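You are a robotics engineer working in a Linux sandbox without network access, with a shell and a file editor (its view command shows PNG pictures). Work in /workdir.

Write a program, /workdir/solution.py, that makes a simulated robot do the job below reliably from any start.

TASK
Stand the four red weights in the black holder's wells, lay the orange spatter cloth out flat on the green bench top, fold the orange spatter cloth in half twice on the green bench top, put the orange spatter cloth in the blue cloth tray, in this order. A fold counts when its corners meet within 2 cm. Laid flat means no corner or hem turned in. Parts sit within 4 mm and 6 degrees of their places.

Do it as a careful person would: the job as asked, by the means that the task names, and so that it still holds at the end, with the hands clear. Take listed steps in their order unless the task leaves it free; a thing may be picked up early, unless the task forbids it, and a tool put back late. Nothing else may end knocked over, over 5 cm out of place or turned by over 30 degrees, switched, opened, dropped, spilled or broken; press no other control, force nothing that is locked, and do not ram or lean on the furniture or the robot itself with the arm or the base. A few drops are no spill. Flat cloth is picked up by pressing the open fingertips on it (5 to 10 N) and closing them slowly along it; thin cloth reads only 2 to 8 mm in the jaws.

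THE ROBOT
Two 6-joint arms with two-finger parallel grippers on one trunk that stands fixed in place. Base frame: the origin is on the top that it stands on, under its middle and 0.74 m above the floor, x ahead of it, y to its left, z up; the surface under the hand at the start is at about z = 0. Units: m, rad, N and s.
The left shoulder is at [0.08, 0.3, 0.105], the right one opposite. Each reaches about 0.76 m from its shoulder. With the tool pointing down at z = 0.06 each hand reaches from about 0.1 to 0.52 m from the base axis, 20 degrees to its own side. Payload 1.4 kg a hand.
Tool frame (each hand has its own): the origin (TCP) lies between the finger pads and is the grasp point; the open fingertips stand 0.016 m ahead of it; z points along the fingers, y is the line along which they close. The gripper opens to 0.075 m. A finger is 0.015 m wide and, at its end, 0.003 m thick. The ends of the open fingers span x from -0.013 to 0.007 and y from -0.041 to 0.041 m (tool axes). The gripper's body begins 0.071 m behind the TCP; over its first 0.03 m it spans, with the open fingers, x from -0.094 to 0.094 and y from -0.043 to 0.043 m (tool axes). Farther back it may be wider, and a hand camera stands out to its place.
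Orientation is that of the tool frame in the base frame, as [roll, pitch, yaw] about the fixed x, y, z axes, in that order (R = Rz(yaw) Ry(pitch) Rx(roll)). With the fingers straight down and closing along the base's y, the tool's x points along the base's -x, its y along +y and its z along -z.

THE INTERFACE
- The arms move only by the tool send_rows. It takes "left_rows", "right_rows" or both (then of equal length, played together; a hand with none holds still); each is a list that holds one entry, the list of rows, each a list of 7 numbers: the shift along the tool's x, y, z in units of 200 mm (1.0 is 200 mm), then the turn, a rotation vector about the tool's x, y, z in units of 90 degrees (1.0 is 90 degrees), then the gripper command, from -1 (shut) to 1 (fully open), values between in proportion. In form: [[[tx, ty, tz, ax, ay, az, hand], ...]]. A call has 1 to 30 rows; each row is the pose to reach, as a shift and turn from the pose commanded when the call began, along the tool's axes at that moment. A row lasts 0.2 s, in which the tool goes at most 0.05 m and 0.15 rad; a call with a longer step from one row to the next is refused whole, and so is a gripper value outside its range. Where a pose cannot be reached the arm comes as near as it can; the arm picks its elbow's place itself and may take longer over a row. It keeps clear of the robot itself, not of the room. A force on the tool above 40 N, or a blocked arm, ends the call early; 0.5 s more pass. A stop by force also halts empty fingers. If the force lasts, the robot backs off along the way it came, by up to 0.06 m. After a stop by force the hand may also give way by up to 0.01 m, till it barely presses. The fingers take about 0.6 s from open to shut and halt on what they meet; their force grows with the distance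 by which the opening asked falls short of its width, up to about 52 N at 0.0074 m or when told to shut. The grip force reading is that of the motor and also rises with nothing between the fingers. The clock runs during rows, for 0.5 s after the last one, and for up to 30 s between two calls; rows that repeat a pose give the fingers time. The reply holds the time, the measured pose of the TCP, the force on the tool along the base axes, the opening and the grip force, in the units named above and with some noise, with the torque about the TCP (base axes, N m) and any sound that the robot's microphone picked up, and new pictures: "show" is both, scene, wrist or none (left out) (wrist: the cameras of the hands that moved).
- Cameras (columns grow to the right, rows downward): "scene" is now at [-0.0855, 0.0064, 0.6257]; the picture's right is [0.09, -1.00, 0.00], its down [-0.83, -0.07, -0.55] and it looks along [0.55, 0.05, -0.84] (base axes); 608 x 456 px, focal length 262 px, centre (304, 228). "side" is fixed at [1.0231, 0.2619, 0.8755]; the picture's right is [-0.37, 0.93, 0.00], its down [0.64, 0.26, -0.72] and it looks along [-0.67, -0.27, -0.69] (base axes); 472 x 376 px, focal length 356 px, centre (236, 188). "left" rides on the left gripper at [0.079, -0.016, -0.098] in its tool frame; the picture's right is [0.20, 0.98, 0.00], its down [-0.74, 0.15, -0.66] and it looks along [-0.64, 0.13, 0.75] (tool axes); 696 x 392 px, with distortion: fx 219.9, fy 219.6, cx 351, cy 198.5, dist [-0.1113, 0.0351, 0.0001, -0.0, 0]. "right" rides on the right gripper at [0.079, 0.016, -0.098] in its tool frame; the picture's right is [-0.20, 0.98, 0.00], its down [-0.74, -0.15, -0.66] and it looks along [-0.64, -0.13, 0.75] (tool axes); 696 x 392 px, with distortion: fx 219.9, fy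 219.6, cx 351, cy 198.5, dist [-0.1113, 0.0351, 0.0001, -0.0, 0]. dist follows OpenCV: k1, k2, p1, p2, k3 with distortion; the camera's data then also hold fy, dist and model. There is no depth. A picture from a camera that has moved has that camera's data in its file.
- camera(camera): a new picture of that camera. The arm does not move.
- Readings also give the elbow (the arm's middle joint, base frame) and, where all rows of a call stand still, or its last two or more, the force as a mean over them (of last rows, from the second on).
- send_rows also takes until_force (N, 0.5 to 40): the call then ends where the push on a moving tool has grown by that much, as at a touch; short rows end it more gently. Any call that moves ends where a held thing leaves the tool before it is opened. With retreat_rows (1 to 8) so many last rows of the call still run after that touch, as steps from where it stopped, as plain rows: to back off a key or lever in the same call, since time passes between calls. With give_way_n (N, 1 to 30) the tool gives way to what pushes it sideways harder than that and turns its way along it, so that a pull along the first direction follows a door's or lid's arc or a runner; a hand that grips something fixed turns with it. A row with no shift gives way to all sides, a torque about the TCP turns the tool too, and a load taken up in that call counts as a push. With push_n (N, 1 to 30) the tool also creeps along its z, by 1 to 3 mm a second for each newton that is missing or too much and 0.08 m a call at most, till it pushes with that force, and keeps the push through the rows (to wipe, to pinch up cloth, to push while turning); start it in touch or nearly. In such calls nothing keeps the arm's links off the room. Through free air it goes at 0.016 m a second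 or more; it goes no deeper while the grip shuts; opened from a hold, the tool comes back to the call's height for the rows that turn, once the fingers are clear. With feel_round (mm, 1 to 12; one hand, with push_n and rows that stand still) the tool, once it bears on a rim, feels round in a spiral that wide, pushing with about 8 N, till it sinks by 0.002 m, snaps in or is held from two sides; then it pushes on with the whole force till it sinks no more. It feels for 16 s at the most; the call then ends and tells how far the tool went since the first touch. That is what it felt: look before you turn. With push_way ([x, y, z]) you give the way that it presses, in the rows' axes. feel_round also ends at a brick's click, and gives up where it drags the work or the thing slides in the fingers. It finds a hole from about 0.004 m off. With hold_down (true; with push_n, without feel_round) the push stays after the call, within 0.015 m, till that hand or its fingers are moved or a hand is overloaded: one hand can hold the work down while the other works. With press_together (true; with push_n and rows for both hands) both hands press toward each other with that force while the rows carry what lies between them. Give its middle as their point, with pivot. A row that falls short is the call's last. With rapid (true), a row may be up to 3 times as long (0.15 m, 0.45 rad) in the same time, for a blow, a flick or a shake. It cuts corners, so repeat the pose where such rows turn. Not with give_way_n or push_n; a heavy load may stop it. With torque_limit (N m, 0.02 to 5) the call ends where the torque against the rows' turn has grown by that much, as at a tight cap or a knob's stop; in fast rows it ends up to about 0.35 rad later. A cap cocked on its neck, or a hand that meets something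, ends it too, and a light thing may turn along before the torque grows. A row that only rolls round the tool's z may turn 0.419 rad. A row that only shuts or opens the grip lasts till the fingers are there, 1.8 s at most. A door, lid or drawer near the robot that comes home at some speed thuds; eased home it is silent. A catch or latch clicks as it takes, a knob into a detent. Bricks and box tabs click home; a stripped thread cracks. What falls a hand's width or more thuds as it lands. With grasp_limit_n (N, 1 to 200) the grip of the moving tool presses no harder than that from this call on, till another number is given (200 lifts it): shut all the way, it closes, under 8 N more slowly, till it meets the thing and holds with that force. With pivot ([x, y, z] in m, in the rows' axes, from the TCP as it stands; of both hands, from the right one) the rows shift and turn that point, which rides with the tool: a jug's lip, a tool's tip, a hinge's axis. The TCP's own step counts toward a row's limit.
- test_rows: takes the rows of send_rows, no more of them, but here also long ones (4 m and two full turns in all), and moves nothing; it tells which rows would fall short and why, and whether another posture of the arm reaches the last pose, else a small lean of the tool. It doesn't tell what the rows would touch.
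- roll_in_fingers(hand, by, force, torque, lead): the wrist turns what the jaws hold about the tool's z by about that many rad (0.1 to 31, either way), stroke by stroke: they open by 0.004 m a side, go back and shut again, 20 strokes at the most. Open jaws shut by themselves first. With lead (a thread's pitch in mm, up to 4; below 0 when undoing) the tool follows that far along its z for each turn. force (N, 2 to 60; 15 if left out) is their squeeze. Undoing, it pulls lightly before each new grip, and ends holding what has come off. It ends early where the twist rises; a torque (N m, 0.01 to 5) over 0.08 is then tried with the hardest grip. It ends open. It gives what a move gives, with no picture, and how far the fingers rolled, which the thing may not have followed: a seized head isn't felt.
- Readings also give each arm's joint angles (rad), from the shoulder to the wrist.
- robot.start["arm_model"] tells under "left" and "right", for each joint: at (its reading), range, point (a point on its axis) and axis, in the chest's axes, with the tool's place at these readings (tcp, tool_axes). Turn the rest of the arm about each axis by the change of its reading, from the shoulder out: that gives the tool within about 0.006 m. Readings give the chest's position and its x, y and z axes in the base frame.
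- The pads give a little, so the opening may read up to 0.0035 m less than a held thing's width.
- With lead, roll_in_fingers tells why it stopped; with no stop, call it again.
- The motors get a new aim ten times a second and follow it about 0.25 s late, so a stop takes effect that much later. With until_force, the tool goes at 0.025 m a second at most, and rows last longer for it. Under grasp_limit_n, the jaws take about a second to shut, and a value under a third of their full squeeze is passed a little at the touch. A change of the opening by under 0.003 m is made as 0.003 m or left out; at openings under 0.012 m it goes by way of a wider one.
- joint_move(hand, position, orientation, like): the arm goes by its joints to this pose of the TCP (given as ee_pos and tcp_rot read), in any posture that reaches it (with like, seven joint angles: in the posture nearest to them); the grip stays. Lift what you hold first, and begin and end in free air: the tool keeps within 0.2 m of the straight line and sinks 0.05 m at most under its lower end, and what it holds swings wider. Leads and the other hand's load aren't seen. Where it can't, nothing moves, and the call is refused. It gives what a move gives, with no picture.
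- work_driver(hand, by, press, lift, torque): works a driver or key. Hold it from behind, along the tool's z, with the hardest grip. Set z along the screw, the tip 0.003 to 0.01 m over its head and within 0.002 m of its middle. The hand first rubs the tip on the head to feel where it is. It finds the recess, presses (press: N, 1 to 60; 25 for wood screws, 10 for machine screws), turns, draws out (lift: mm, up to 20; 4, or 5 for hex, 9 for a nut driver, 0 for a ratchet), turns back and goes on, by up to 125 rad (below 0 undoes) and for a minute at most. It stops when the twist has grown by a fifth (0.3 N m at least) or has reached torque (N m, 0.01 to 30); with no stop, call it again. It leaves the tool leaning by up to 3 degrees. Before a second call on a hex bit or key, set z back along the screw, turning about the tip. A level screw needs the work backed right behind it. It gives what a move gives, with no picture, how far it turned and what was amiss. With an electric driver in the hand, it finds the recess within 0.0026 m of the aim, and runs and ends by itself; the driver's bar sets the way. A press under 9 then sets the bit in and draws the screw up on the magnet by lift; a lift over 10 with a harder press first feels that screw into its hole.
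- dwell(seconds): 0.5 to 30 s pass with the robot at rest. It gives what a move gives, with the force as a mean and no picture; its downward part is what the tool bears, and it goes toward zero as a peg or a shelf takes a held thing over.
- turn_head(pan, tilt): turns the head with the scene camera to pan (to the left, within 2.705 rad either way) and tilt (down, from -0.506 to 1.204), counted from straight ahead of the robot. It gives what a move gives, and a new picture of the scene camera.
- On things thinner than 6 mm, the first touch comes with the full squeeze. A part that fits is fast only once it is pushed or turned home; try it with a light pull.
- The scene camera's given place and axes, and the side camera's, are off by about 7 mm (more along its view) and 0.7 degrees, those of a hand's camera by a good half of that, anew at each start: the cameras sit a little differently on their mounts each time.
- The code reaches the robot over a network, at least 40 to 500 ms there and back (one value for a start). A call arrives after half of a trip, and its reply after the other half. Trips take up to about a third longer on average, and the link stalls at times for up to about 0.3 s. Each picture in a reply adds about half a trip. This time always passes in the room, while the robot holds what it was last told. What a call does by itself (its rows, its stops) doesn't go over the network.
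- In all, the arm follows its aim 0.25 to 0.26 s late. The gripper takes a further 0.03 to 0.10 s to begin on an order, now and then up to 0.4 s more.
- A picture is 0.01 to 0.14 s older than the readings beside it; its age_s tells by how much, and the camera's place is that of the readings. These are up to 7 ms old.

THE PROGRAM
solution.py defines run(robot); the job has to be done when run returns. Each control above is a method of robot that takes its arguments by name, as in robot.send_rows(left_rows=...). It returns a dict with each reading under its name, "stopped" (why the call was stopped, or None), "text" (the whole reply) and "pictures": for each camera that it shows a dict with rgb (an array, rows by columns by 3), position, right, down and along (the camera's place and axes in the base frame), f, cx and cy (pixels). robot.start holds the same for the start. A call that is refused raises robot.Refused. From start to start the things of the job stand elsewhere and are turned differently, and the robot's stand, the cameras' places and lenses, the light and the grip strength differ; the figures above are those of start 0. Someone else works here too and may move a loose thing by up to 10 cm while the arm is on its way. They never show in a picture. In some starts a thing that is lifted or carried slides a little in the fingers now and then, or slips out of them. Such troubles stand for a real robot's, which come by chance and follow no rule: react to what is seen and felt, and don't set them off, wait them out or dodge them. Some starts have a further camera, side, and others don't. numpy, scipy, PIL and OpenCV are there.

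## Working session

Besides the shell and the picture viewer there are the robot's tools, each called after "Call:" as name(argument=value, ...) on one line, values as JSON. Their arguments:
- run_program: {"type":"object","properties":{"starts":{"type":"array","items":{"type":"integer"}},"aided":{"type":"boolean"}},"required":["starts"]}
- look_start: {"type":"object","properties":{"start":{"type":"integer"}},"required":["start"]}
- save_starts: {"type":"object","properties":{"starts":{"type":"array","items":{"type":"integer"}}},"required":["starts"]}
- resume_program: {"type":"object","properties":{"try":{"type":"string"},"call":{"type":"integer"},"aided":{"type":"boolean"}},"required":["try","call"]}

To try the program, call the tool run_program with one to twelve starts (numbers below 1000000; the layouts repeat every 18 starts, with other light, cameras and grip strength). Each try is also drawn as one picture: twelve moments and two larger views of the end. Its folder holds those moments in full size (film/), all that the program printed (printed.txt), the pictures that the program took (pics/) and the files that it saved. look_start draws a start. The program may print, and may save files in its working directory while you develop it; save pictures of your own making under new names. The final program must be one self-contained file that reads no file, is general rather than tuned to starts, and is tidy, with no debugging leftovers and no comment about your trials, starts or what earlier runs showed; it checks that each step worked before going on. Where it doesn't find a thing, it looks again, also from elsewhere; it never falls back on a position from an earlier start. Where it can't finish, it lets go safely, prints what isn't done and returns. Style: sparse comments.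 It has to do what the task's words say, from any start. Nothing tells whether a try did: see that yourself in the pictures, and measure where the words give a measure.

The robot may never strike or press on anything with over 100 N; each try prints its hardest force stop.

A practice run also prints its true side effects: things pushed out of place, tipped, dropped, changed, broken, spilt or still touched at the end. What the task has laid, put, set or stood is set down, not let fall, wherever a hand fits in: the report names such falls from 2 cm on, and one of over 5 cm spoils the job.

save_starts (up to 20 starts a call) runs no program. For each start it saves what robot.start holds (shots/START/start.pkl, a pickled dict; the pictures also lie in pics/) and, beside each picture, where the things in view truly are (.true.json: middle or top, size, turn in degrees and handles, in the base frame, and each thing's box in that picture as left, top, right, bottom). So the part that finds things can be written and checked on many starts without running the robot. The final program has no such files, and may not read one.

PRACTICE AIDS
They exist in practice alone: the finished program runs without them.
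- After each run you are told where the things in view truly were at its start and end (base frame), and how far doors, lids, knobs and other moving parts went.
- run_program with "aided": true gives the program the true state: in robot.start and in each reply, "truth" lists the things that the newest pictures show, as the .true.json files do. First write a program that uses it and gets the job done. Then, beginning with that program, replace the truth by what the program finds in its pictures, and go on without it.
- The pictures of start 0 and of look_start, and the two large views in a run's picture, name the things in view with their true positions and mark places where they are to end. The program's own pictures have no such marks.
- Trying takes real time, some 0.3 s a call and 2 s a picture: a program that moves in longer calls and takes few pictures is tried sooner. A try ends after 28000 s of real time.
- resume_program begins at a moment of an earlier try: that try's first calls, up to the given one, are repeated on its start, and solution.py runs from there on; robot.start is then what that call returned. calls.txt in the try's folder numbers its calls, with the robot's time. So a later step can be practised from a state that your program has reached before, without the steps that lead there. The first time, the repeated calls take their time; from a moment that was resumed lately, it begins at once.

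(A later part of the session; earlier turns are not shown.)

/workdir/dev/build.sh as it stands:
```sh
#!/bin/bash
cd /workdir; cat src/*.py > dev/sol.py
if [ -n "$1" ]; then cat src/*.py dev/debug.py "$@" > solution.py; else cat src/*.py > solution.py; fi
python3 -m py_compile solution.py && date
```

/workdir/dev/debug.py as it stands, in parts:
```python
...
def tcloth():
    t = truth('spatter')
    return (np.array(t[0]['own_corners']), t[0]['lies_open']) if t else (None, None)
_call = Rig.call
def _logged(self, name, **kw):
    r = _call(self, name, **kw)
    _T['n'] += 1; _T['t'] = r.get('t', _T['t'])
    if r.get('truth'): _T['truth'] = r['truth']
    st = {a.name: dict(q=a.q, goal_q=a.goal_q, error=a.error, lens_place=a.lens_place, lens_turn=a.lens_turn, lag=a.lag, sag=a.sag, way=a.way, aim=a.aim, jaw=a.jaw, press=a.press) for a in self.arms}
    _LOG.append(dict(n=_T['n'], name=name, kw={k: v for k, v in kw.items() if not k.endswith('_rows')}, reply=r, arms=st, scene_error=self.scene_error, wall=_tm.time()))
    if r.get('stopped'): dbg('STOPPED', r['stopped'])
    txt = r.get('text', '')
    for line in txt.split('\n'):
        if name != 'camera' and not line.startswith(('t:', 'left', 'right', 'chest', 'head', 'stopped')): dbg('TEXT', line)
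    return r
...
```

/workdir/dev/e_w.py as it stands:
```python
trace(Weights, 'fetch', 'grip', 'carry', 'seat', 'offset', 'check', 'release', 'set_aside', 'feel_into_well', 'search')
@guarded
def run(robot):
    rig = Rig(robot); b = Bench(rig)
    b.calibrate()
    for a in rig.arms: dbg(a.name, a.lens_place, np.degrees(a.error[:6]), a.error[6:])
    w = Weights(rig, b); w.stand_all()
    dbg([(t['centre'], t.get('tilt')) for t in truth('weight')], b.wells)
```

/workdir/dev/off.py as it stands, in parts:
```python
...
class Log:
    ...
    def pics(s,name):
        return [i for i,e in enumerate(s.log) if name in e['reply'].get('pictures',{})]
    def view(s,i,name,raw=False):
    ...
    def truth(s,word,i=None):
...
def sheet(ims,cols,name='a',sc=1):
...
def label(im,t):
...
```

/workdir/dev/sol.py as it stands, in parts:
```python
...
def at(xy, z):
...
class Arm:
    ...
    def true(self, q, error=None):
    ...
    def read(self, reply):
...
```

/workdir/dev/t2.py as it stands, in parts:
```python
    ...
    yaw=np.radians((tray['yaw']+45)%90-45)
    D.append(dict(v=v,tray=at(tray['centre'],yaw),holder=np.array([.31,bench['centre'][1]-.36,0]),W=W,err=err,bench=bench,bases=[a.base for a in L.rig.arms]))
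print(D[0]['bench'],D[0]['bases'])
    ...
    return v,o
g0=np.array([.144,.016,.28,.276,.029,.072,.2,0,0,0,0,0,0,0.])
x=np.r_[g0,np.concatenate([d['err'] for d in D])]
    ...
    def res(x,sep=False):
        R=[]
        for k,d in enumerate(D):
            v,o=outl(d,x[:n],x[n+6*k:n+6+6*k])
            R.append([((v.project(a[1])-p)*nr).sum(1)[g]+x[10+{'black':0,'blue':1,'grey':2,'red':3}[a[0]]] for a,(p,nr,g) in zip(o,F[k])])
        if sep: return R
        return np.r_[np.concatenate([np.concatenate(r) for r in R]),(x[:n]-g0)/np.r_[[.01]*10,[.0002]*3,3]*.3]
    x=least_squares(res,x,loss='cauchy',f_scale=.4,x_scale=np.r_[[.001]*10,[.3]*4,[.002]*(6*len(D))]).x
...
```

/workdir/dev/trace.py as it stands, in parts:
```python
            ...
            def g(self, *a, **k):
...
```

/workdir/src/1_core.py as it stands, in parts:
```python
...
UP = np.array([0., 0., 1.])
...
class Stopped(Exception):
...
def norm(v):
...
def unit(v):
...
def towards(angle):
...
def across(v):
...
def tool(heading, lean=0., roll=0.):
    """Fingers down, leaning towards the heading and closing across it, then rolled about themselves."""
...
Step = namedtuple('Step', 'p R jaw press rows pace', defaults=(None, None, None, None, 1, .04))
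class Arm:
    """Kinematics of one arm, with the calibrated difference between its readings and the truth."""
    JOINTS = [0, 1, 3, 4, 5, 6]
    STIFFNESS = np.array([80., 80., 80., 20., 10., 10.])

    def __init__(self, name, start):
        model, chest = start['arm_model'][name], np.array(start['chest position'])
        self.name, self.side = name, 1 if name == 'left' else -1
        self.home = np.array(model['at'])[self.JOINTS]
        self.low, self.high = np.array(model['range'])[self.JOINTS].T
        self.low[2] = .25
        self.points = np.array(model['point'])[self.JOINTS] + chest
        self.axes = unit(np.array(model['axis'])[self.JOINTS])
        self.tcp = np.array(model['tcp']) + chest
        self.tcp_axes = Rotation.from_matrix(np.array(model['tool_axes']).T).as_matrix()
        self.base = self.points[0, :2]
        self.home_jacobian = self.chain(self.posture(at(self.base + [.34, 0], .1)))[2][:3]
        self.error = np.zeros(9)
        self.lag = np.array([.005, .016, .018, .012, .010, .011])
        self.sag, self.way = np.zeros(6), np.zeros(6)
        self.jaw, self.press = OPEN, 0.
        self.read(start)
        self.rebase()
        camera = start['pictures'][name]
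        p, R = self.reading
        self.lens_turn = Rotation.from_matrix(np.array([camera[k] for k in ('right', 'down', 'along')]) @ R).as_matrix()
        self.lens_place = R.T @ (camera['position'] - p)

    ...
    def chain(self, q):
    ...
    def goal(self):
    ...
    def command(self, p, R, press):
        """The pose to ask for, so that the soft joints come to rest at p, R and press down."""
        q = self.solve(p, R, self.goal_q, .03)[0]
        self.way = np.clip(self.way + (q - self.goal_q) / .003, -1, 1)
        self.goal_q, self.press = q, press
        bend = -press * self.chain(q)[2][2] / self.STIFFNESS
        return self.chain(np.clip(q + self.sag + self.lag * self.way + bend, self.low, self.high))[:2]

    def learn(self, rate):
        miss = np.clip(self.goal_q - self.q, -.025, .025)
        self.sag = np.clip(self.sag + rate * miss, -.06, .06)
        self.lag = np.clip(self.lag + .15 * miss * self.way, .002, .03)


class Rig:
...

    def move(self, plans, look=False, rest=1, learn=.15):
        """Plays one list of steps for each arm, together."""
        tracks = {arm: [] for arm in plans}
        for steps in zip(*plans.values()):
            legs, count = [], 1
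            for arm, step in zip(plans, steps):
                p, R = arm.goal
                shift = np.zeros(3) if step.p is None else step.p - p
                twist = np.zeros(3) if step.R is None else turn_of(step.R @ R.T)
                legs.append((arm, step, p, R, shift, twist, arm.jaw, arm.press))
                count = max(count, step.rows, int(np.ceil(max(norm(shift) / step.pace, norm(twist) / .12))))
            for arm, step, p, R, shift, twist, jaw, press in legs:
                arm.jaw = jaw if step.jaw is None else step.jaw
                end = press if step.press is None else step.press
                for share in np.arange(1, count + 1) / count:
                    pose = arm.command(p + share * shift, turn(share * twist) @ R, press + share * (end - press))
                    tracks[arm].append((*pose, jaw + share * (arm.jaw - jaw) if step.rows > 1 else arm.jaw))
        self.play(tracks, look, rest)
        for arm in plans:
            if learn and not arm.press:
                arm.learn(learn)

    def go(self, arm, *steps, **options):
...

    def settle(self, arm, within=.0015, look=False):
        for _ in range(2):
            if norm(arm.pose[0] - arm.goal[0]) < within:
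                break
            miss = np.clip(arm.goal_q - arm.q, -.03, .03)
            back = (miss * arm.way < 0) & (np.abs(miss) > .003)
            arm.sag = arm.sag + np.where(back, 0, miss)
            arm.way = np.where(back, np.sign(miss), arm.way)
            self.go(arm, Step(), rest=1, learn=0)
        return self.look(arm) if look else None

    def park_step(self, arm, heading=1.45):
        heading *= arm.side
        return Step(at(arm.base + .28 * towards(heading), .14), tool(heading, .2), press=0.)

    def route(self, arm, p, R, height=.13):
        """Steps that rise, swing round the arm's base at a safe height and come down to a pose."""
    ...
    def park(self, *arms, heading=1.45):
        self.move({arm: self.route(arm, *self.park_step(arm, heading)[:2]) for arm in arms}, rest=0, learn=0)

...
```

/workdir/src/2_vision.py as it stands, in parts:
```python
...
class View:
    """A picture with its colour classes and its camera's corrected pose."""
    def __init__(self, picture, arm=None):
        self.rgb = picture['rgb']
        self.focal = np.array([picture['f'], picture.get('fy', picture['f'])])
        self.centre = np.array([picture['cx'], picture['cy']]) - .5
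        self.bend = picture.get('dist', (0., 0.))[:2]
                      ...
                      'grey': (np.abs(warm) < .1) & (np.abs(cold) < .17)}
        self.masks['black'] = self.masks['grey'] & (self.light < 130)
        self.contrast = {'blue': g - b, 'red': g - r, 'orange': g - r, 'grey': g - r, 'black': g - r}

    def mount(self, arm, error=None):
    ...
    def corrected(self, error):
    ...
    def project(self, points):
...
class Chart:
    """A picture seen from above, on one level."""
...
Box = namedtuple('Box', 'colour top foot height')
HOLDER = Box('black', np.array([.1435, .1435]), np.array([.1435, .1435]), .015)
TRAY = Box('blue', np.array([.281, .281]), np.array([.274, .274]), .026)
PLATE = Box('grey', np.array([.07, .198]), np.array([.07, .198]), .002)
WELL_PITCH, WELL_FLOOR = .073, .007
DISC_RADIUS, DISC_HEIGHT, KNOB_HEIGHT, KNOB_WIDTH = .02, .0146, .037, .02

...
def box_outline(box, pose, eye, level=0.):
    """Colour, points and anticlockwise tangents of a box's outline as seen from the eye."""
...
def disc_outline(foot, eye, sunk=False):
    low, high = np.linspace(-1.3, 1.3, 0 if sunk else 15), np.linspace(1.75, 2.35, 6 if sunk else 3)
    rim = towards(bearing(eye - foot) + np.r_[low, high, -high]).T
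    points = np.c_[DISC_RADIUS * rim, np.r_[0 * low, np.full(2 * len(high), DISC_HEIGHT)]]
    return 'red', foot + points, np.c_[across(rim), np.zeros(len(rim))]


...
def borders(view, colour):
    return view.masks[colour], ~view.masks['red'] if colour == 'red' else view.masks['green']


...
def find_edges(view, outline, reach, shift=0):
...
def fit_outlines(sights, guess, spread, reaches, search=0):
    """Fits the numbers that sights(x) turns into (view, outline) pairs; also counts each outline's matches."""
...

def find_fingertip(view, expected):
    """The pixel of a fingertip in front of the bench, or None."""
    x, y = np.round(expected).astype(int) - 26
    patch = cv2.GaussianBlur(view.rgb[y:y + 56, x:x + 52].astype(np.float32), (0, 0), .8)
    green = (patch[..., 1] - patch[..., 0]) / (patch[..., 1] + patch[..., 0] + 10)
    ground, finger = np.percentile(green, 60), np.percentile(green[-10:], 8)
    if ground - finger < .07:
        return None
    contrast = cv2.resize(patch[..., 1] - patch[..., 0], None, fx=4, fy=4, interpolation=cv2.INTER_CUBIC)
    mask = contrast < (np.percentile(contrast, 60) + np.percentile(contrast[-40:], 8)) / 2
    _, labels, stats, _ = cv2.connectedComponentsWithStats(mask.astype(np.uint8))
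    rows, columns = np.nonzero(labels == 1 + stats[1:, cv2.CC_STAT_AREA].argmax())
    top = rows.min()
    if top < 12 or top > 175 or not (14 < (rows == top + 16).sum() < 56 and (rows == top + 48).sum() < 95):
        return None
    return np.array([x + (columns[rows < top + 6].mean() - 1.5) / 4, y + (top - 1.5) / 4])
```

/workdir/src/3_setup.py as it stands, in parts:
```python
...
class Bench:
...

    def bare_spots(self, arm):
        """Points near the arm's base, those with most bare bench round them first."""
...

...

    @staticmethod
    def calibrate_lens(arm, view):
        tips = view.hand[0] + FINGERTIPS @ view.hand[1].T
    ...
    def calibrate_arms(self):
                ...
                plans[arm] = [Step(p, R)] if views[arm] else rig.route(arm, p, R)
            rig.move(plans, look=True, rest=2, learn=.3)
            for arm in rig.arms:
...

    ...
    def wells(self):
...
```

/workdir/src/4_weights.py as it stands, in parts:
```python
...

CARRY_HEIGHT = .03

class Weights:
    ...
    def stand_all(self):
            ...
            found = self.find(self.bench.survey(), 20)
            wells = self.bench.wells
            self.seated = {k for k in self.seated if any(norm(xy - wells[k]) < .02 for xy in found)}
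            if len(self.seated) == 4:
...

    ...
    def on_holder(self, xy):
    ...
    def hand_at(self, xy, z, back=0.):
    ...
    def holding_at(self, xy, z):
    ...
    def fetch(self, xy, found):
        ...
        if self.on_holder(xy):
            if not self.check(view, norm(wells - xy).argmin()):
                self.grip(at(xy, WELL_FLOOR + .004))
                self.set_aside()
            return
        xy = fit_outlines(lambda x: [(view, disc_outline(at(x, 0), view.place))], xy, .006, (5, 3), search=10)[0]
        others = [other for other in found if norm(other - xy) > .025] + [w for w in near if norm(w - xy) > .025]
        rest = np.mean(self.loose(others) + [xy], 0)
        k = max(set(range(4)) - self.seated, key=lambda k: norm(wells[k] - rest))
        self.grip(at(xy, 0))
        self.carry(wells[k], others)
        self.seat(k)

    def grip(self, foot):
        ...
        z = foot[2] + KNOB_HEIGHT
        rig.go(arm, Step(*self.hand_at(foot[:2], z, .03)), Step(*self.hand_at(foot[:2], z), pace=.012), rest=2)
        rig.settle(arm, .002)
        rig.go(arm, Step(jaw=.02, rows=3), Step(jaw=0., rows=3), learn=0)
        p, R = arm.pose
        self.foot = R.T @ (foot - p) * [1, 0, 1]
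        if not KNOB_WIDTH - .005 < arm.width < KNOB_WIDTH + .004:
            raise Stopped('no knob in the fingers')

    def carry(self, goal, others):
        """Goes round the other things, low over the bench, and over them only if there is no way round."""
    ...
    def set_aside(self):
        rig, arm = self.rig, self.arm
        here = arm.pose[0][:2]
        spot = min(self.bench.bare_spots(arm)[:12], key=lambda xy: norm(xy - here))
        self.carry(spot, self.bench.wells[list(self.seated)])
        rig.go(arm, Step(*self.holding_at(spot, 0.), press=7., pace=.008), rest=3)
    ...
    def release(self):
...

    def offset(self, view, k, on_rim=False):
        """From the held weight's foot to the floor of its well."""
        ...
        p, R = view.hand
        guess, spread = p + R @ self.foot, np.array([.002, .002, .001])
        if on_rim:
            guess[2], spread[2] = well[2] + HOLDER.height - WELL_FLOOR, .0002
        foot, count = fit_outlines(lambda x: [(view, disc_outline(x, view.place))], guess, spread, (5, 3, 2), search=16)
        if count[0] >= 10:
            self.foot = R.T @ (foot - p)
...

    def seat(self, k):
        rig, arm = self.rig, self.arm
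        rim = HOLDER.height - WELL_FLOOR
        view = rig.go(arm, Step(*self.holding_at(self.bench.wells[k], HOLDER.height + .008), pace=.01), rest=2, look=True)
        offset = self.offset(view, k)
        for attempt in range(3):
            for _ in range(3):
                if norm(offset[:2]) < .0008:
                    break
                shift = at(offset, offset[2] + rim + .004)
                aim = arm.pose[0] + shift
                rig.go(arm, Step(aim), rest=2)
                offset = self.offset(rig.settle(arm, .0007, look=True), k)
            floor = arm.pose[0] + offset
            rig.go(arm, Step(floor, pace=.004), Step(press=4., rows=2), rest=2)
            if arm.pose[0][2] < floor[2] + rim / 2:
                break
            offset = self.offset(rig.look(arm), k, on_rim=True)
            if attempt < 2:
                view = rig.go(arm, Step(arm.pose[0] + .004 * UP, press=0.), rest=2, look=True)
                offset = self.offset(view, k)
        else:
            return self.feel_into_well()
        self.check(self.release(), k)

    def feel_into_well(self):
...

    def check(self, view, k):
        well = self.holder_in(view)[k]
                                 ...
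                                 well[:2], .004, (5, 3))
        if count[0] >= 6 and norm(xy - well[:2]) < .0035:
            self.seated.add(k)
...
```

View /workdir/view/a.png

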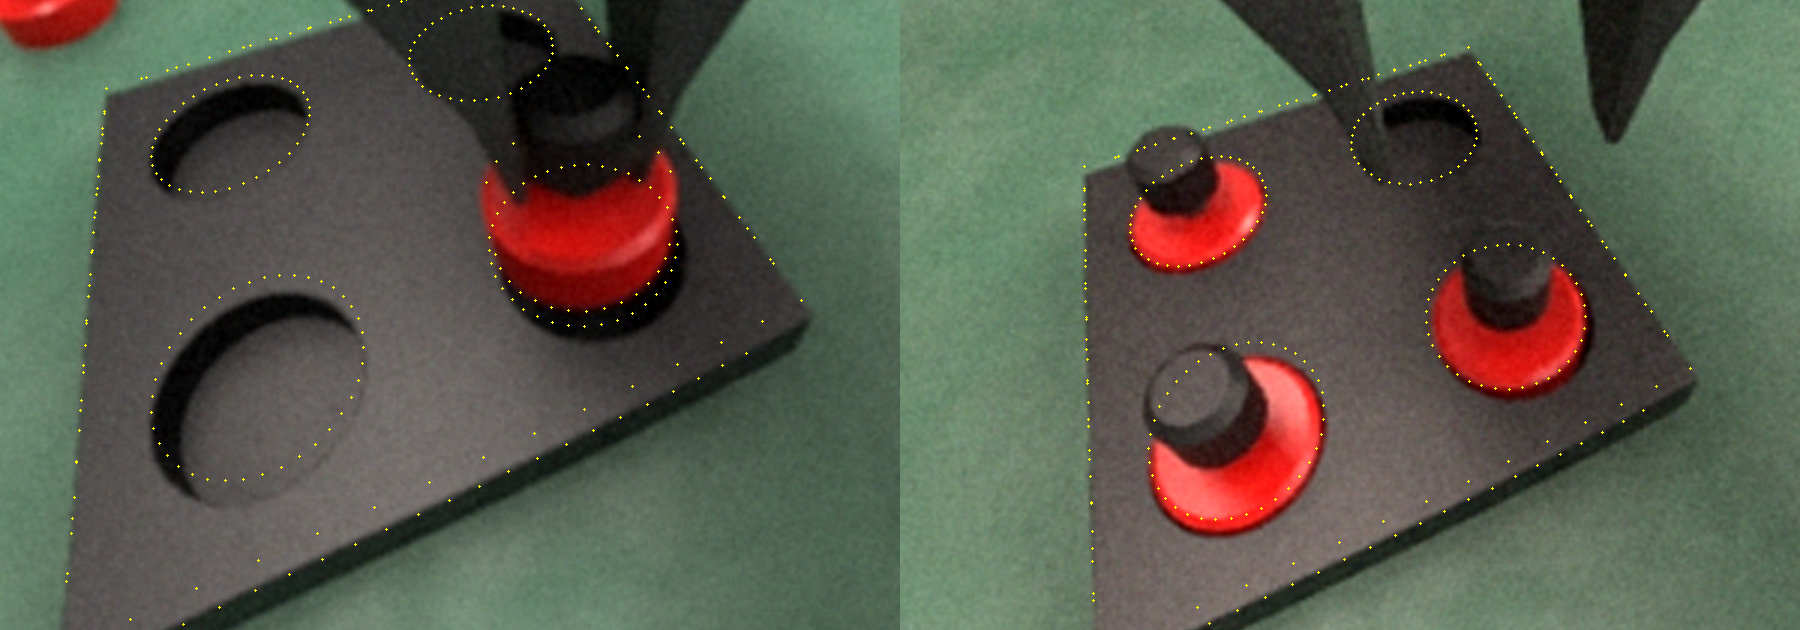

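```bash
cd /workdir && python3 - <<'E'
p='src/2_vision.py'; s=open(p).read()
s=s.replace("""        self.masks['black'] = self.masks['grey'] & (self.light < 130)
        self.contrast = {'blue': g - b, 'red': g - r, 'orange': g - r, 'grey': g - r, 'black': g - r}
""","""        dim = self.masks['green'] & (g < .5 * np.median(np.r_[g[self.masks['green']], 0]))
        self.masks['black'] = self.masks['grey'] & (self.light < 130) | dim
        self.masks['bench'] = self.masks['green'] & ~dim
        self.contrast = {'blue': 1.5 * g - b, 'red': g - r, 'orange': g - r, 'grey': g - r, 'black': 1.7 * g - r}
""")
s=s.replace("~view.masks['red'] if colour == 'red' else view.masks['green']","~view.masks['red'] if colour == 'red' else view.masks['bench']")
s=s.replace("WELL_FLOOR = .073, .007","WELL_FLOOR = .073, .005")
open(p,'w').write(s)
E
bash dev/build.sh; cd dev; cat > t7.py <<'E'
from off import *
# joint fit of the box dimensions, every view with a free camera pose
def job(box,name,items,g0,mk):
    V=[]
    for d,ns in items:
        L=Log('../runs/'+d)
        for i in ns(L):
            v=L.view(i,name)
            pose=np.r_[L.truth('bench')[0]['top'][:2]+np.array([.075,-.36]),0] if box is HOLDER else at(L.truth('blue')[0]['centre'],np.radians((L.truth('blue')[0]['yaw']+45)%90-45))
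            e,c=fit_outlines(lambda e:[(v.corrected(e),box_outline(box,pose,v.place))],np.zeros(6),np.r_[[.006]*3,[.005]*3],(10,5,3),search=20)
            if c[0]>=35: V.append((v,pose,e))
    n=len(g0); x=np.r_[g0,np.concatenate([e for _,_,e in V])]
    for reach in (3,2):
        F=[find_edges(v.corrected(x[n+6*k:n+6*k+6]),box_outline(mk(x),p,v.place),reach) for k,(v,p,_) in enumerate(V)]
        def res(x):
            R=[((v.corrected(x[n+6*k:n+6*k+6]).project(box_outline(mk(x),p,v.place)[1])-f[0])*f[1]).sum(1)[f[2]] for k,((v,p,_),f) in enumerate(zip(V,F))]
            return np.r_[np.concatenate(R),x[n:]/np.tile(np.r_[[.005]*3,[.004]*3],len(V))*.5,(x[:n]-g0)/.003*.3]
        r=least_squares(res,x,loss='cauchy',f_scale=.5,x_scale=.001,max_nfev=12); x=r.x
    print(len(V),x[:n],np.median(np.abs(r.fun)),[f[2].sum() for f in F])
R=['007_start1','007_start3','007_start10']
job(HOLDER,'right',[(d,lambda L:L.pics('right')[1:5]+L.pics('right')[6:8]) for d in R],np.array([.015,.1435]),lambda x:Box('black',np.array([.1435]*2),np.array([x[1]]*2),x[0]))
job(TRAY,'left',[(d,lambda L:L.pics('left')[-4:]) for d in R+['006_start5','006_start14']],np.array([.026,.274]),lambda x:Box('blue',np.array([.281]*2),np.array([x[1]]*2),x[0]))
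E
python3 t7.py | sed 's/np.int64//g'; python3 t6.py; sed -i "s/np.array(\[.31,bench\['centre'\]\[1\]-.36,0\])/np.array([bench['centre'][0]+.075,bench['centre'][1]-.36,0])/" t2.py; python3 t2.py | sed -n 4p
```

```text
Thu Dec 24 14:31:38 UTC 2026
11 [0.0173 0.1433] 0.11315664824996843 [(70), (45), (58), (47), (56), (52), (52), (66), (64), (57), (62)]
20 [0.0272 0.2741] 0.12953917913676544 [(40), (37), (39), (46), (54), (50), (46), (50), (51), (52), (47), (64), (52), (53), (49), (61), (48), (51), (51), (60)]
[ 0.3094 -0.3127  0.0099  0.0022] [66] [ 0.2008 -0.3192  0.1463]
[ 0.3067 -0.3117  0.0036  0.0023] [61] [ 0.1941 -0.3124  0.1809]
[ 0.1459  0.0126  0.278   0.2777  0.0254  0.0698  0.1977 -0.001  -0.0018 -0.0012 -0.     -0.      0.     -0.0174]
```

View /workdir/view/a.png

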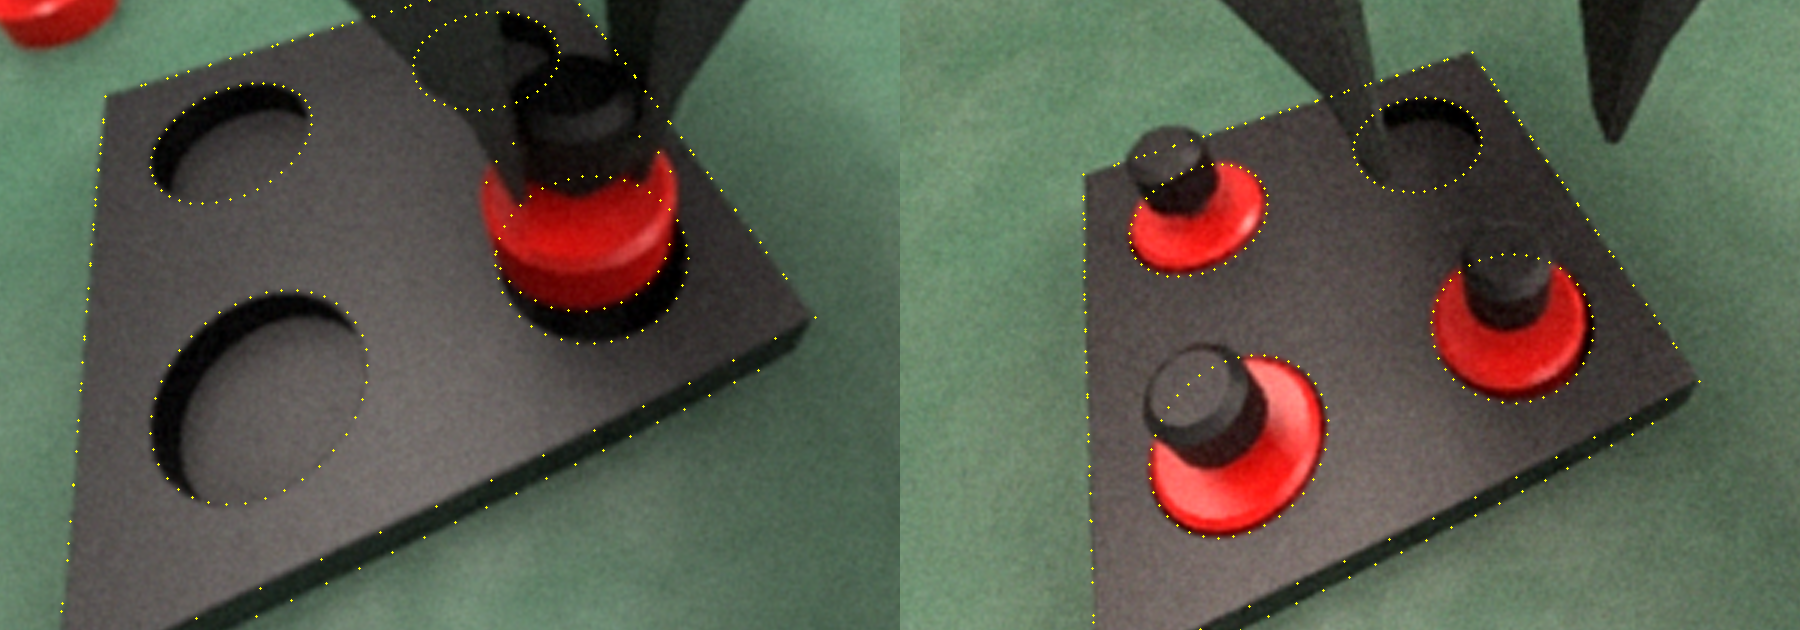

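```bash
cd /workdir && python3 - <<'E'
p='src/2_vision.py'; s=open(p).read()
s=s.replace("'blue': 1.5 * g - b","'blue': g - b")
s=s.replace("np.array([.1435, .1435]), .015)","np.array([.1435, .1435]), .017)")
s=s.replace("DISC_RADIUS, DISC_HEIGHT, KNOB_HEIGHT, KNOB_WIDTH = .02, .0146, .037, .02","DISC_RADIUS, DISC_HEIGHT, KNOB_HEIGHT, KNOB_WIDTH = .02, .012, .043, .021")
s=s.replace("low, high = np.linspace(-1.3, 1.3, 0 if sunk else 15), np.linspace(1.75, 2.35, 6 if sunk else 3)","low, high = np.linspace(-1.3, 1.3, 15), np.linspace(1.75, 2.2, 3)")
s=s.replace("np.r_[0 * low, np.full(2 * len(high), DISC_HEIGHT)]]","np.r_[np.full(15, sunk * DISC_HEIGHT), np.full(6, DISC_HEIGHT)]]")
i=s.index('def find_fingertip')
s=s[:i]+'''def find_fingertip(view, expected):
    """The pixel of a fingertip in front of a plain coloured ground, or None."""
    x, y = np.round(expected).astype(int) - 26
    patch = cv2.GaussianBlur(view.rgb[y:y + 56, x:x + 52].astype(np.float32), (0, 0), .8)
    chroma = patch - patch.mean(2, keepdims=True)
    contrast = chroma @ unit(np.median(chroma[:30].reshape(-1, 3), 0))
    ground, finger = np.percentile(contrast, 60), np.percentile(contrast[-10:], 8)
    if ground - finger < 7:
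        return None
    mask = cv2.resize(contrast, None, fx=4, fy=4, interpolation=cv2.INTER_CUBIC) < (ground + finger) / 2
    _, labels, stats, _ = cv2.connectedComponentsWithStats(mask.astype(np.uint8))
    rows, columns = np.nonzero(labels == 1 + stats[1:, cv2.CC_STAT_AREA].argmax())
    top = rows.min()
    if top < 12 or top > 175 or not (14 < (rows == top + 16).sum() < 56 and (rows == top + 48).sum() < 95):
        return None
    return np.array([x + (columns[rows < top + 6].mean() - 1.5) / 4, y + (top - 1.5) / 4])
'''
open(p,'w').write(s)

p='src/3_setup.py'; s=open(p).read()
a=s.index("    def bare_spots"); b=s.index("    @staticmethod\n    def calibrate_lens(")
s=s[:a]+'''    def plain_views(self, arm):
        """Poses in which both fingertips stand out against the bench or the tray, the best first."""
        chart = Chart(self.view)
        headings, reaches = (x.ravel() for x in np.meshgrid(np.arange(-1.3, .55, .1) * -arm.side, np.arange(.2, .37, .02)))
        out = towards(headings).T
        spots = arm.base + reaches[:, None] * out
        room = np.min([sum(chart.room(chart[colour] > .5, spots + .03 * out + side * across(out))
                           for colour in ('green', 'blue')) for side in (-.06, .06)], 0)
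        return [(at(spots[k], .075), tool(headings[k])) for k in np.argsort(-room)]

    def calibrate_lenses(self):
        rig = self.rig
        waiting = {arm: self.plain_views(arm) for arm in rig.arms}
        for k in (0, 4, 12):
            rig.move({arm: rig.route(arm, *poses[k]) for arm, poses in waiting.items()}, look=True)
            waiting = {arm: poses for arm, poses in waiting.items() if not self.calibrate_lens(arm, rig.views[arm])}
            if not waiting:
                return True
        return False

'''+s[b:]
s=s.replace("look=True, rest=2, learn=.3)","look=True, rest=2)")
open(p,'w').write(s)

p='src/1_core.py'; s=open(p).read()
s=s.replace("""    STIFFNESS = np.array([80., 80., 80., 20., 10., 10.])
""","""    STIFFNESS = np.array([80., 80., 80., 20., 10., 10.])
    SAG = np.array([0., -.002, .002, -.002, 0., 0.])
    LAG, LAG_PER_REACH = np.array([.005, .004, .015, .017, .009, .01]), np.array([0., .04, 0., 0., 0., 0.])
""")
s=s.replace("""        self.lag = np.array([.005, .016, .018, .012, .010, .011])
        self.sag, self.way = np.zeros(6), np.zeros(6)
""","""        self.way = np.zeros(6)
""")
s=s.replace("""        return self.chain(np.clip(q + self.sag + self.lag * self.way + bend, self.low, self.high))[:2]

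    def learn(self, rate):
        miss = np.clip(self.goal_q - self.q, -.025, .025)
        self.sag = np.clip(self.sag + rate * miss, -.06, .06)
        self.lag = np.clip(self.lag + .15 * miss * self.way, .002, .03)
""","""        lag = self.LAG + self.LAG_PER_REACH * norm(p[:2] - self.base)
        return self.chain(np.clip(q + self.SAG + lag * self.way + bend, self.low, self.high))[:2]
""")
s=s.replace("look=False, rest=1, learn=.15","look=False, rest=1")
s=s.replace("""        for arm in plans:
            if learn and not arm.press:
                arm.learn(learn)
""","")
a=s.index("    def settle("); b=s.index("    def park_step")
s=s[:a]+s[b:]
s=s.replace(", rest=0, learn=0)",", rest=0)").replace(", learn=0)",")")
open(p,'w').write(s)

p='src/4_weights.py'; s=open(p).read()
s=s.replace(", learn=0)",")")
s=s.replace("""        rig.go(arm, Step(*self.hand_at(foot[:2], z, .03)), Step(*self.hand_at(foot[:2], z), pace=.012), rest=2)
        rig.settle(arm, .002)
        rig.go(arm, Step(jaw=.02, rows=3), Step(jaw=0., rows=3))
        p, R = arm.pose
        self.foot = R.T @ (foot - p) * [1, 0, 1]
        if not KNOB_WIDTH - .005 < arm.width < KNOB_WIDTH + .004:
            raise Stopped('no knob in the fingers')
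""","""        aim, R = self.hand_at(foot[:2], z)
        for _ in range(2):
            rig.go(arm, Step(aim - .025 * R[:, 2], R), Step(aim, pace=.01), rest=2)
            miss = at(foot, z) - arm.pose[0]
            if norm(miss) < .0035:
                break
            aim = aim + miss
        rig.go(arm, Step(jaw=.02, rows=3), Step(jaw=0., rows=3))
        p, R = arm.pose
        self.foot = R.T @ (foot - p) * [1, 0, 1]
        if abs(arm.width - KNOB_WIDTH) > .005:
            self.release()
            return False
        return True
""")
s=s.replace("""            if not self.check(view, norm(wells - xy).argmin()):
                self.grip(at(xy, WELL_FLOOR + .004))
                self.set_aside()""","""            if not self.check(view, norm(wells - xy).argmin()) and self.grip(at(xy, WELL_FLOOR + .006)):
                self.set_aside()""")
s=s.replace("""        self.grip(at(xy, 0))
        self.carry(wells[k], others)
        self.seat(k)""","""        if self.grip(at(xy, 0)):
            self.carry(wells[k], others)
            self.seat(k)""")
s=s.replace("""        here = arm.pose[0][:2]
        spot = min(self.bench.bare_spots(arm)[:12], key=lambda xy: norm(xy - here))
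""","""        chart = Chart(self.bench.view)
        spots = np.array([arm.base + reach * towards(heading)
                          for reach in (.24, .3, .36, .42) for heading in np.arange(-1.1, 1.15, .1)])
        spot = spots[np.argmax(np.minimum(chart.room(chart['green'] > .5, spots), .06) - .05 * norm(spots - arm.pose[0][:2]))]
""")
a=s.index("    def seat("); b=s.index("    def check(")
s=s[:a]+'''    def seat(self, k):
        """Each correction comes down the same way again, so that the joints' friction repeats itself."""
        rig, arm = self.rig, self.arm
        depth = HOLDER.height - WELL_FLOOR
        aim, R = self.holding_at(self.bench.wells[k], HOLDER.height + .006)
        swing = at(.006 * across(unit(aim[:2] - arm.base)), .02)
        for attempt in range(10):
            view = rig.go(arm, Step(aim + swing, R, press=0.), Step(aim + .012 * UP, pace=.005), Step(aim, pace=.005),
                          rest=2, look=True)
            offset = self.offset(view, k)
            aim = aim + offset + (depth + .005) * UP
            if norm(offset[:2]) > .0011 + .0002 * attempt or offset[2] > -depth - .0015:
                continue
            floor = arm.pose[0][2] + offset[2]
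            rig.go(arm, Step(arm.goal[0] + at(offset[:2] / 2, offset[2]), pace=.005), rest=2)
            if arm.pose[0][2] > floor + depth / 2:
                round_ = [Step(arm.goal[0] + at(radius * towards(angle), 0))
                          for radius in (.003, .005) for angle in np.arange(6) * np.pi / 3]
                rig.go(arm, *round_, Step(arm.goal[0]))
            if arm.pose[0][2] < floor + depth / 2:
                self.check(self.release(), k)
                return
        self.set_aside()

'''+s[b:]
s=s.replace("""    def offset(self, view, k, on_rim=False):""","""    def offset(self, view, k):""")
s=s.replace("""        guess, spread = p + R @ self.foot, np.array([.002, .002, .001])
        if on_rim:
            guess[2], spread[2] = well[2] + HOLDER.height - WELL_FLOOR, .0002
        foot, count = fit_outlines(lambda x: [(view, disc_outline(x, view.place))], guess, spread, (5, 3, 2), search=16)
""","""        foot, count = fit_outlines(lambda x: [(view, disc_outline(x, view.place))], p + R @ self.foot, .0015, (5, 3, 2),
                                   search=16)
""")
s=s.replace("count[0] >= 6 and norm(xy - well[:2]) < .0035","count[0] >= 12 and norm(xy - well[:2]) < .0035")
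s=s.replace("CARRY_HEIGHT = .03","CARRY_HEIGHT = .031")
s=s.replace("""        wells = self.bench.wells
        if self.on_holder(xy):""","""        wells = self.bench.wells
        if self.on_holder(xy):""")
s=s.replace("""[other for other in found if norm(other - xy) > .025] + [w for w in near if norm(w - xy) > .025]""","""[other for other in found + near if norm(other - xy) > .03]""")
open(p,'w').write(s)
E
sed -i "s/lag=a.lag, sag=a.sag, //" dev/debug.py; sed -i "s/, 'feel_into_well'//" dev/e_w.py
bash dev/build.sh; cd dev; sed -i 's/g0=np.array(\[.144,.016,/g0=np.array([.1435,.017,/; s/np.r_\[\[.01\]\*10,\[.0002\]\*3,3\]/np.r_[1e-5,1e-5,[.01]*8,3,.0002,.0002,3]/' t2.py; python3 t2.py | sed -n 4p; cd ..; bash dev/build.sh dev/trace.py dev/e_w.py
```

```text
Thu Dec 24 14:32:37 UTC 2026
[ 0.1435  0.0113  0.2812  0.2751  0.0249  0.0699  0.1979 -0.0011 -0.0015 -0.0027  0.4945 -0.      0.      0.1696]
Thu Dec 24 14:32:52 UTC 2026
```

Call:
run_program(starts=[3,7,10,13], aided=true)

```text
start 3: the program ran to its end; ended at 156 s after 56 calls; force stops 0; side effects: none; picture: runs/008_start3/film.png
truly, at the start (base frame, m): red cloth weight middle [0.286, -0.239, 0.023], turned -122.0 degrees; red cloth weight middle [0.351, -0.572, 0.023], turned -141.0 degrees; red cloth weight middle [0.381, -0.317, 0.023], turned -116.0 degrees; red cloth weight middle [0.278, -0.536, 0.023], turned -156.0 degrees; orange spatter cloth middle [0.331, -0.029, 0.023], its own corners [[0.314, -0.159, 0.001], [0.412, -0.056, 0.002], [0.227, 0.111, 0.001], [0.318, -0.126, 0.032]], 19% lying open; green bench top top [0.185, 0.0, 0.0], turned 90.0 degrees; cloth tray top [0.323, 0.399, 0.004], turned 101.0 degrees; blue cloth tray middle [0.323, 0.399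, 0.015], turned 101.0 degrees
truly, at the end (base frame, m): red cloth weight middle [0.296, -0.323, 0.028], turned -143.0 degrees; red cloth weight middle [0.296, -0.398, 0.028], turned -122.0 degrees; red cloth weight middle [0.224, -0.322, 0.028], turned -121.0 degrees; red cloth weight middle [0.222, -0.396, 0.028], turned -140.0 degrees; orange spatter cloth middle [0.331, -0.029, 0.023], its own corners [[0.314, -0.159, 0.001], [0.412, -0.056, 0.002], [0.227, 0.111, 0.001], [0.318, -0.126, 0.032]], 19% lying open; green bench top top [0.185, 0.0, 0.0], turned 90.0 degrees; cloth tray top [0.323, 0.399, 0.004], turned 101.0 degrees; blue cloth tray middle [0.323, 0.399, 0.015], turned 101.0 degrees

start 7: the program ran to its end; ended at 132 s after 53 calls; force stops 0; side effects: none; picture: runs/008_start7/film.png
truly, at the start (base frame, m): red cloth weight middle [0.454, -0.185, 0.023], turned 54.0 degrees; red cloth weight middle [0.527, -0.259, 0.023], turned 67.0 degrees; red cloth weight middle [0.444, -0.403, 0.023], turned 132.0 degrees; red cloth weight middle [0.426, -0.304, 0.023], turned -68.0 degrees; orange spatter cloth middle [0.355, 0.066, 0.023], its own corners [[0.346, -0.069, 0.001], [0.438, 0.031, 0.001], [0.247, 0.183, 0.001], [0.323, -0.029, 0.036]], 18% lying open; green bench top top [0.235, 0.05, 0.0], turned 90.0 degrees; cloth tray top [0.32, 0.396, 0.004], turned 83.0 degrees; blue cloth tray middle [0.32, 0.396, 0.015], turned 83.0 degrees
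truly, at the end (base frame, m): red cloth weight middle [0.346, -0.346, 0.028], turned 30.0 degrees; red cloth weight middle [0.346, -0.274, 0.028], turned 68.0 degrees; red cloth weight middle [0.272, -0.273, 0.028], turned 154.0 degrees; red cloth weight middle [0.272, -0.346, 0.028], turned -79.0 degrees; orange spatter cloth middle [0.355, 0.066, 0.023], its own corners [[0.346, -0.069, 0.001], [0.438, 0.031, 0.001], [0.247, 0.183, 0.001], [0.323, -0.029, 0.036]], 18% lying open; green bench top top [0.235, 0.05, 0.0], turned 90.0 degrees; cloth tray top [0.32, 0.396, 0.004], turned 83.0 degrees; blue cloth tray middle [0.32, 0.396, 0.015], turned 83.0 degrees

start 10: the program ran to its end; ended at 145 s after 58 calls; force stops 0; side effects: none; picture: runs/008_start10/film.png
truly, at the start (base frame, m): red cloth weight middle [0.502, -0.299, 0.023], turned 123.0 degrees; red cloth weight middle [0.449, -0.419, 0.023], turned -149.0 degrees; red cloth weight middle [0.462, -0.21, 0.023], turned -128.0 degrees; red cloth weight middle [0.575, -0.273, 0.023], turned -104.0 degrees; orange spatter cloth middle [0.287, 0.043, 0.025], its own corners [[0.295, -0.074, 0.001], [0.37, 0.043, 0.002], [0.18, 0.154, 0.001], [0.255, -0.074, 0.001]], 18% lying open; green bench top top [0.235, 0.05, 0.0], turned 90.0 degrees; cloth tray top [0.293, 0.488, 0.004], turned 77.0 degrees; blue cloth tray middle [0.293, 0.488, 0.015], turned 77.0 degrees
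truly, at the end (base frame, m): red cloth weight middle [0.347, -0.347, 0.028], turned 113.0 degrees; red cloth weight middle [0.272, -0.346, 0.028], turned -145.0 degrees; red cloth weight middle [0.274, -0.274, 0.028], turned -133.0 degrees; red cloth weight middle [0.348, -0.273, 0.028], turned -101.0 degrees; orange spatter cloth middle [0.287, 0.043, 0.025], its own corners [[0.295, -0.074, 0.001], [0.37, 0.043, 0.002], [0.18, 0.154, 0.001], [0.255, -0.074, 0.001]], 18% lying open; green bench top top [0.235, 0.05, 0.0], turned 90.0 degrees; cloth tray top [0.293, 0.488, 0.004], turned 77.0 degrees; blue cloth tray middle [0.293, 0.488, 0.015], turned 77.0 degrees

start 13: the program ran to its end; ended at 136 s after 53 calls; force stops 0; side effects: none; picture: runs/008_start13/film.png
truly, at the start (base frame, m): red cloth weight middle [0.546, -0.262, 0.023], turned 164.0 degrees; red cloth weight middle [0.485, -0.189, 0.023], turned -125.0 degrees; red cloth weight middle [0.457, -0.266, 0.023], turned 106.0 degrees; red cloth weight middle [0.454, -0.354, 0.023], turned -33.0 degrees; orange spatter cloth middle [0.283, -0.015, 0.021], its own corners [[0.364, -0.114, 0.001], [0.364, 0.035, 0.001], [0.157, 0.004, 0.001], [0.294, -0.061, 0.008]], 19% lying open; green bench top top [0.235, 0.05, 0.0], turned 90.0 degrees; cloth tray top [0.295, 0.495, 0.004], turned 109.0 degrees; blue cloth tray middle [0.295, 0.495, 0.015], turned 109.0 degrees
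truly, at the end (base frame, m): red cloth weight middle [0.346, -0.273, 0.028], turned 166.0 degrees; red cloth weight middle [0.346, -0.347, 0.028], turned -149.0 degrees; red cloth weight middle [0.273, -0.273, 0.028], turned 109.0 degrees; red cloth weight middle [0.272, -0.346, 0.028], turned -37.0 degrees; orange spatter cloth middle [0.283, -0.015, 0.021], its own corners [[0.364, -0.114, 0.001], [0.364, 0.035, 0.001], [0.157, 0.004, 0.001], [0.294, -0.061, 0.008]], 19% lying open; green bench top top [0.235, 0.05, 0.0], turned 90.0 degrees; cloth tray top [0.295, 0.495, 0.004], turned 109.0 degrees; blue cloth tray middle [0.295, 0.495, 0.015], turned 109.0 degrees
```

```bash
cd /workdir && for s in 3 7 10 13; do echo "== $s"; sed -n '1,5p' runs/008_start$s/dbg.txt | cut -c1-150 | sed 's/  */ /g'; grep "< offset\|< check\|RECOVER\|real" runs/008_start$s/dbg.txt | sed 's/.*< offset//; s/.*< check//; s/0\.00/./g; s/  */ /g' | tr '\n' ' '; echo; done; cp -r src dev/src_w_ok
```

```text
== 3
[4 8] fit [-0.0025 -0.0126 0.0139 -0.0051 -0.0074 0.0112 0.2594 -0.3613 0.0015 0.3221 0.3981 0.1912] [80, 73, 53, 54]
[9 25] fit [-0.0064 -0.0062 -0.0186 -0.0514 -0.0214 -0.0274 0.0012 -0.0006 0.001 0.322 0.3981 0.1904] [24, 41, 46, 55]
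[9 25] fit [-0.0095 -0.0292 0.0176 0.038 0.0105 -0.1467 0.0008 -0.0048 0.0061 0.2594 -0.3608 0.0034] [71, 46, 54, 53]
[9 25] left [ 0.0831 -0.0139 -0.1064] [-0.3639 -0.3564 -1.0635 -2.943 -1.2283 -1.5728] [ 0.0012 -0.0006 0.001 ]
[9 25] right [ 0.0843 0.0208 -0.0989] [-0.5461 -1.6737 1.0097 2.1795 0.603 -8.4053] [ 0.0008 -0.0048 0.0061]
 [ .05 .02 -0.0168]  True  [ 0. -.1 -0.0151]  True  [ .1 .28 -0.018 ]  [ .01 -0. -0.0195]  True  [-.13 -.01 -0.0146]  [ .11 -.06 -0.0188]  [ .01 -.11 -0.0204]  [ .3 -.07 -0.0183]  [-.05 -.04 -0.0206]  True [56 155] real 217 
== 7
[4 7] fit [-0.0038 0.0026 -0.0007 0.0061 -0.0054 0.0074 0.3102 -0.3115 0.0025 0.3215 0.3964 -0.1283] [79, 75, 55, 55]
[9 22] fit [-0.0088 -0.0401 -0.0275 0.0908 0.0176 0.0238 0.0045 0.0066 0.0033 0.3211 0.3958 -0.1305] [26, 34, 35, 51]
[9 22] fit [-0.0163 -0.0176 -0.0045 0.1166 -0.0151 -0.0211 0.0009 -0.004 0.001 0.3101 -0.3111 0.0048] [62, 37, 55, 54]
[9 22] left [ 0.0731 -0.0204 -0.0987] [-0.5018 -2.2985 -1.573 5.2041 1.0059 1.3663] [0.0045 0.0066 0.0033]
[9 22] right [ 0.086 0.0142 -0.1009] [-0.9337 -1.0058 -0.2584 6.6818 -0.8627 -1.2066] [ 0.0009 -0.004 0.001 ]
 [ .01 -.01 -0.0194]  True  [ .29 -.17 -0.0182]  [ .09 -.06 -0.019 ]  True  [ .11 -.04 -0.0167]  [ .16 -.04 -0.0184]  [ .03 -.03 -0.0213]  True  [ .41 -.24 -0.0163]  [ .16 .1 -0.0196]  [ .17 -.04 -0.019 ]  [ .11 -.03 -0.0191]  True [53 132] real 196 
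== 10
[4 7] fit [ 0.0021 0.0019 -0.011 0.0004 -0.0005 -0.0089 0.3097 -0.3115 0.003 0.2935 0.4879 -0.2247] [80, 49, 56, 54]
[9 23] fit [-0.0252 -0.0208 -0.0079 0.0821 0.0012 -0.0669 0.0072 0.0097 0.0008 0.2928 0.487 -0.2303] [26, 37, 36, 54]
[9 23] fit [-0.0133 -0.0088 0.0166 -0.0007 -0.0409 -0.0093 0.0012 -0.0024 0.0026 0.3096 -0.3113 0.0047] [48, 46, 57, 59]
[9 23] left [ 0.075 -0.0129 -0.0974] [-1.4459 -1.1945 -0.4523 4.7041 0.0713 -3.8306] [0.0072 0.0097 0.0008]
[9 23] right [ 0.0775 0.011 -0.0966] [-0.7605 -0.5053 0.9523 -0.0404 -2.3406 -0.535 ] [ 0.0012 -0.0024 0.0026]
 [ .1 -.14 -0.0166]  [-.02 .07 -0.0196]  True  [-.04 -.17 -0.0173]  [ .23 .12 -0.0191]  [ .12 -.09 -0.0193]  [ .03 .06 -0.0187]  True  [ .2 -.1 -0.0155]  [ .07 -.11 -0.0196]  [ .25 -.03 -0.0197]  [ .04 .05 -0.0174]  True  [ .64 -.16 -0.0158]  [ .28 .08 -0.0185]  [ .16 -.09 -0.0195]  [ .05 -.11 -0.0183]  True [58 145] real 221 
== 13
[4 8] fit [-0.0029 -0.0142 0.0093 0.0007 -0.0016 0.0096 0.3099 -0.3114 0.0032 0.2952 0.4933 0.335 ] [80, 55, 55, 54]
[9 24] fit [-0.0083 -0.0207 -0.0155 0.0966 0.0141 0.0422 0.0012 0.0108 -0.0016 0.2951 0.4923 0.3324] [26, 43, 33, 52]
[9 24] fit [-0.0224 -0.018 0.0149 0.0613 -0.0438 -0.0399 0.0008 -0.0042 0.0026 0.3098 -0.3111 0.0062] [64, 45, 60, 59]
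[9 24] left [ 0.0823 -0.0148 -0.0977] [-0.4763 -1.1879 -0.8873 5.5349 0.8059 2.4154] [ 0.0012 0.0108 -0.0016]
[9 24] right [ 0.0822 0.0174 -0.0933] [-1.2812 -1.0291 0.8521 3.5099 -2.5075 -2.2869] [ 0.0008 -0.0042 0.0026]
 [ .04 .04 -0.0173]  True  [ .19 -.16 -0.0172]  [ .14 -.12 -0.0191]  [ .09 .13 -0.019 ]  [ .09 -.07 -0.019 ]  True  [-.02 -.05 -0.0138]  True  [ .5 -.33 -0.015 ]  [ .18 .06 -0.0202]  [ .24 .02 -0.0194]  [ .13 -.03 -0.0192]  True [53 136] real 200 
```

```bash
cd /workdir && ls runs/003_start0/pics runs/004_start0/pics runs/002_start5/pics | grep png | tr '\n' ' '; cd dev; cat > t8.py <<'E'
from off import *
import json
ims=[]
for s in range(18):
    st=pickle.load(open(f'../shots/{s}/start.pkl','rb'))
    T=json.load(open(glob.glob(f'../shots/{s}/pics/*side.true.json')[0]))
    T=T if isinstance(T,list) else T.get('things',T)
    c=[t for t in T if 'spatter' in t['name']][0]
    C=np.array(c['own_corners']); m=C.mean(0); 
    row=[]
    for cam in ('scene','side'):
        v=View(st['pictures'][cam]); u=v.project(np.array(c['centre'])); x,y=u.astype(int)
        im=cv2.resize(v.rgb[max(y-35,0):y+35,x-75:x+75],None,fx=2,fy=2,interpolation=cv2.INTER_CUBIC)
        for k,p in enumerate(v.project(C)):
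            q=((p-[x-75,max(y-35,0)]+.5)*2).astype(int); cv2.putText(im,str(k),tuple(q+[-4,4]),0,.4,(255,255,255),1)
        row.append(im)
    ims.append(label(np.vstack(row),s))
sheet(ims,6)
E
python3 t8.py
```

```text
000_left.png 000_right.png 000_scene.png 000_side.png 000_left.png 000_right.png 000_scene.png 000_side.png 006_right.png 009_right.png 013_right.png 015_right.png 020_right.png 023_scene.png 025_left.png 029_left.png 031_left.png 034_left.png 000_left.png 000_right.png 000_scene.png 000_side.png 002_scene.png 003_scene.png 009_left.png 013_left.png 015_left.png 016_scene.png 018_scene.png 019_side.png 021_scene.png 022_side.png 023_left.png 025_right.png 026_scene.png 
```

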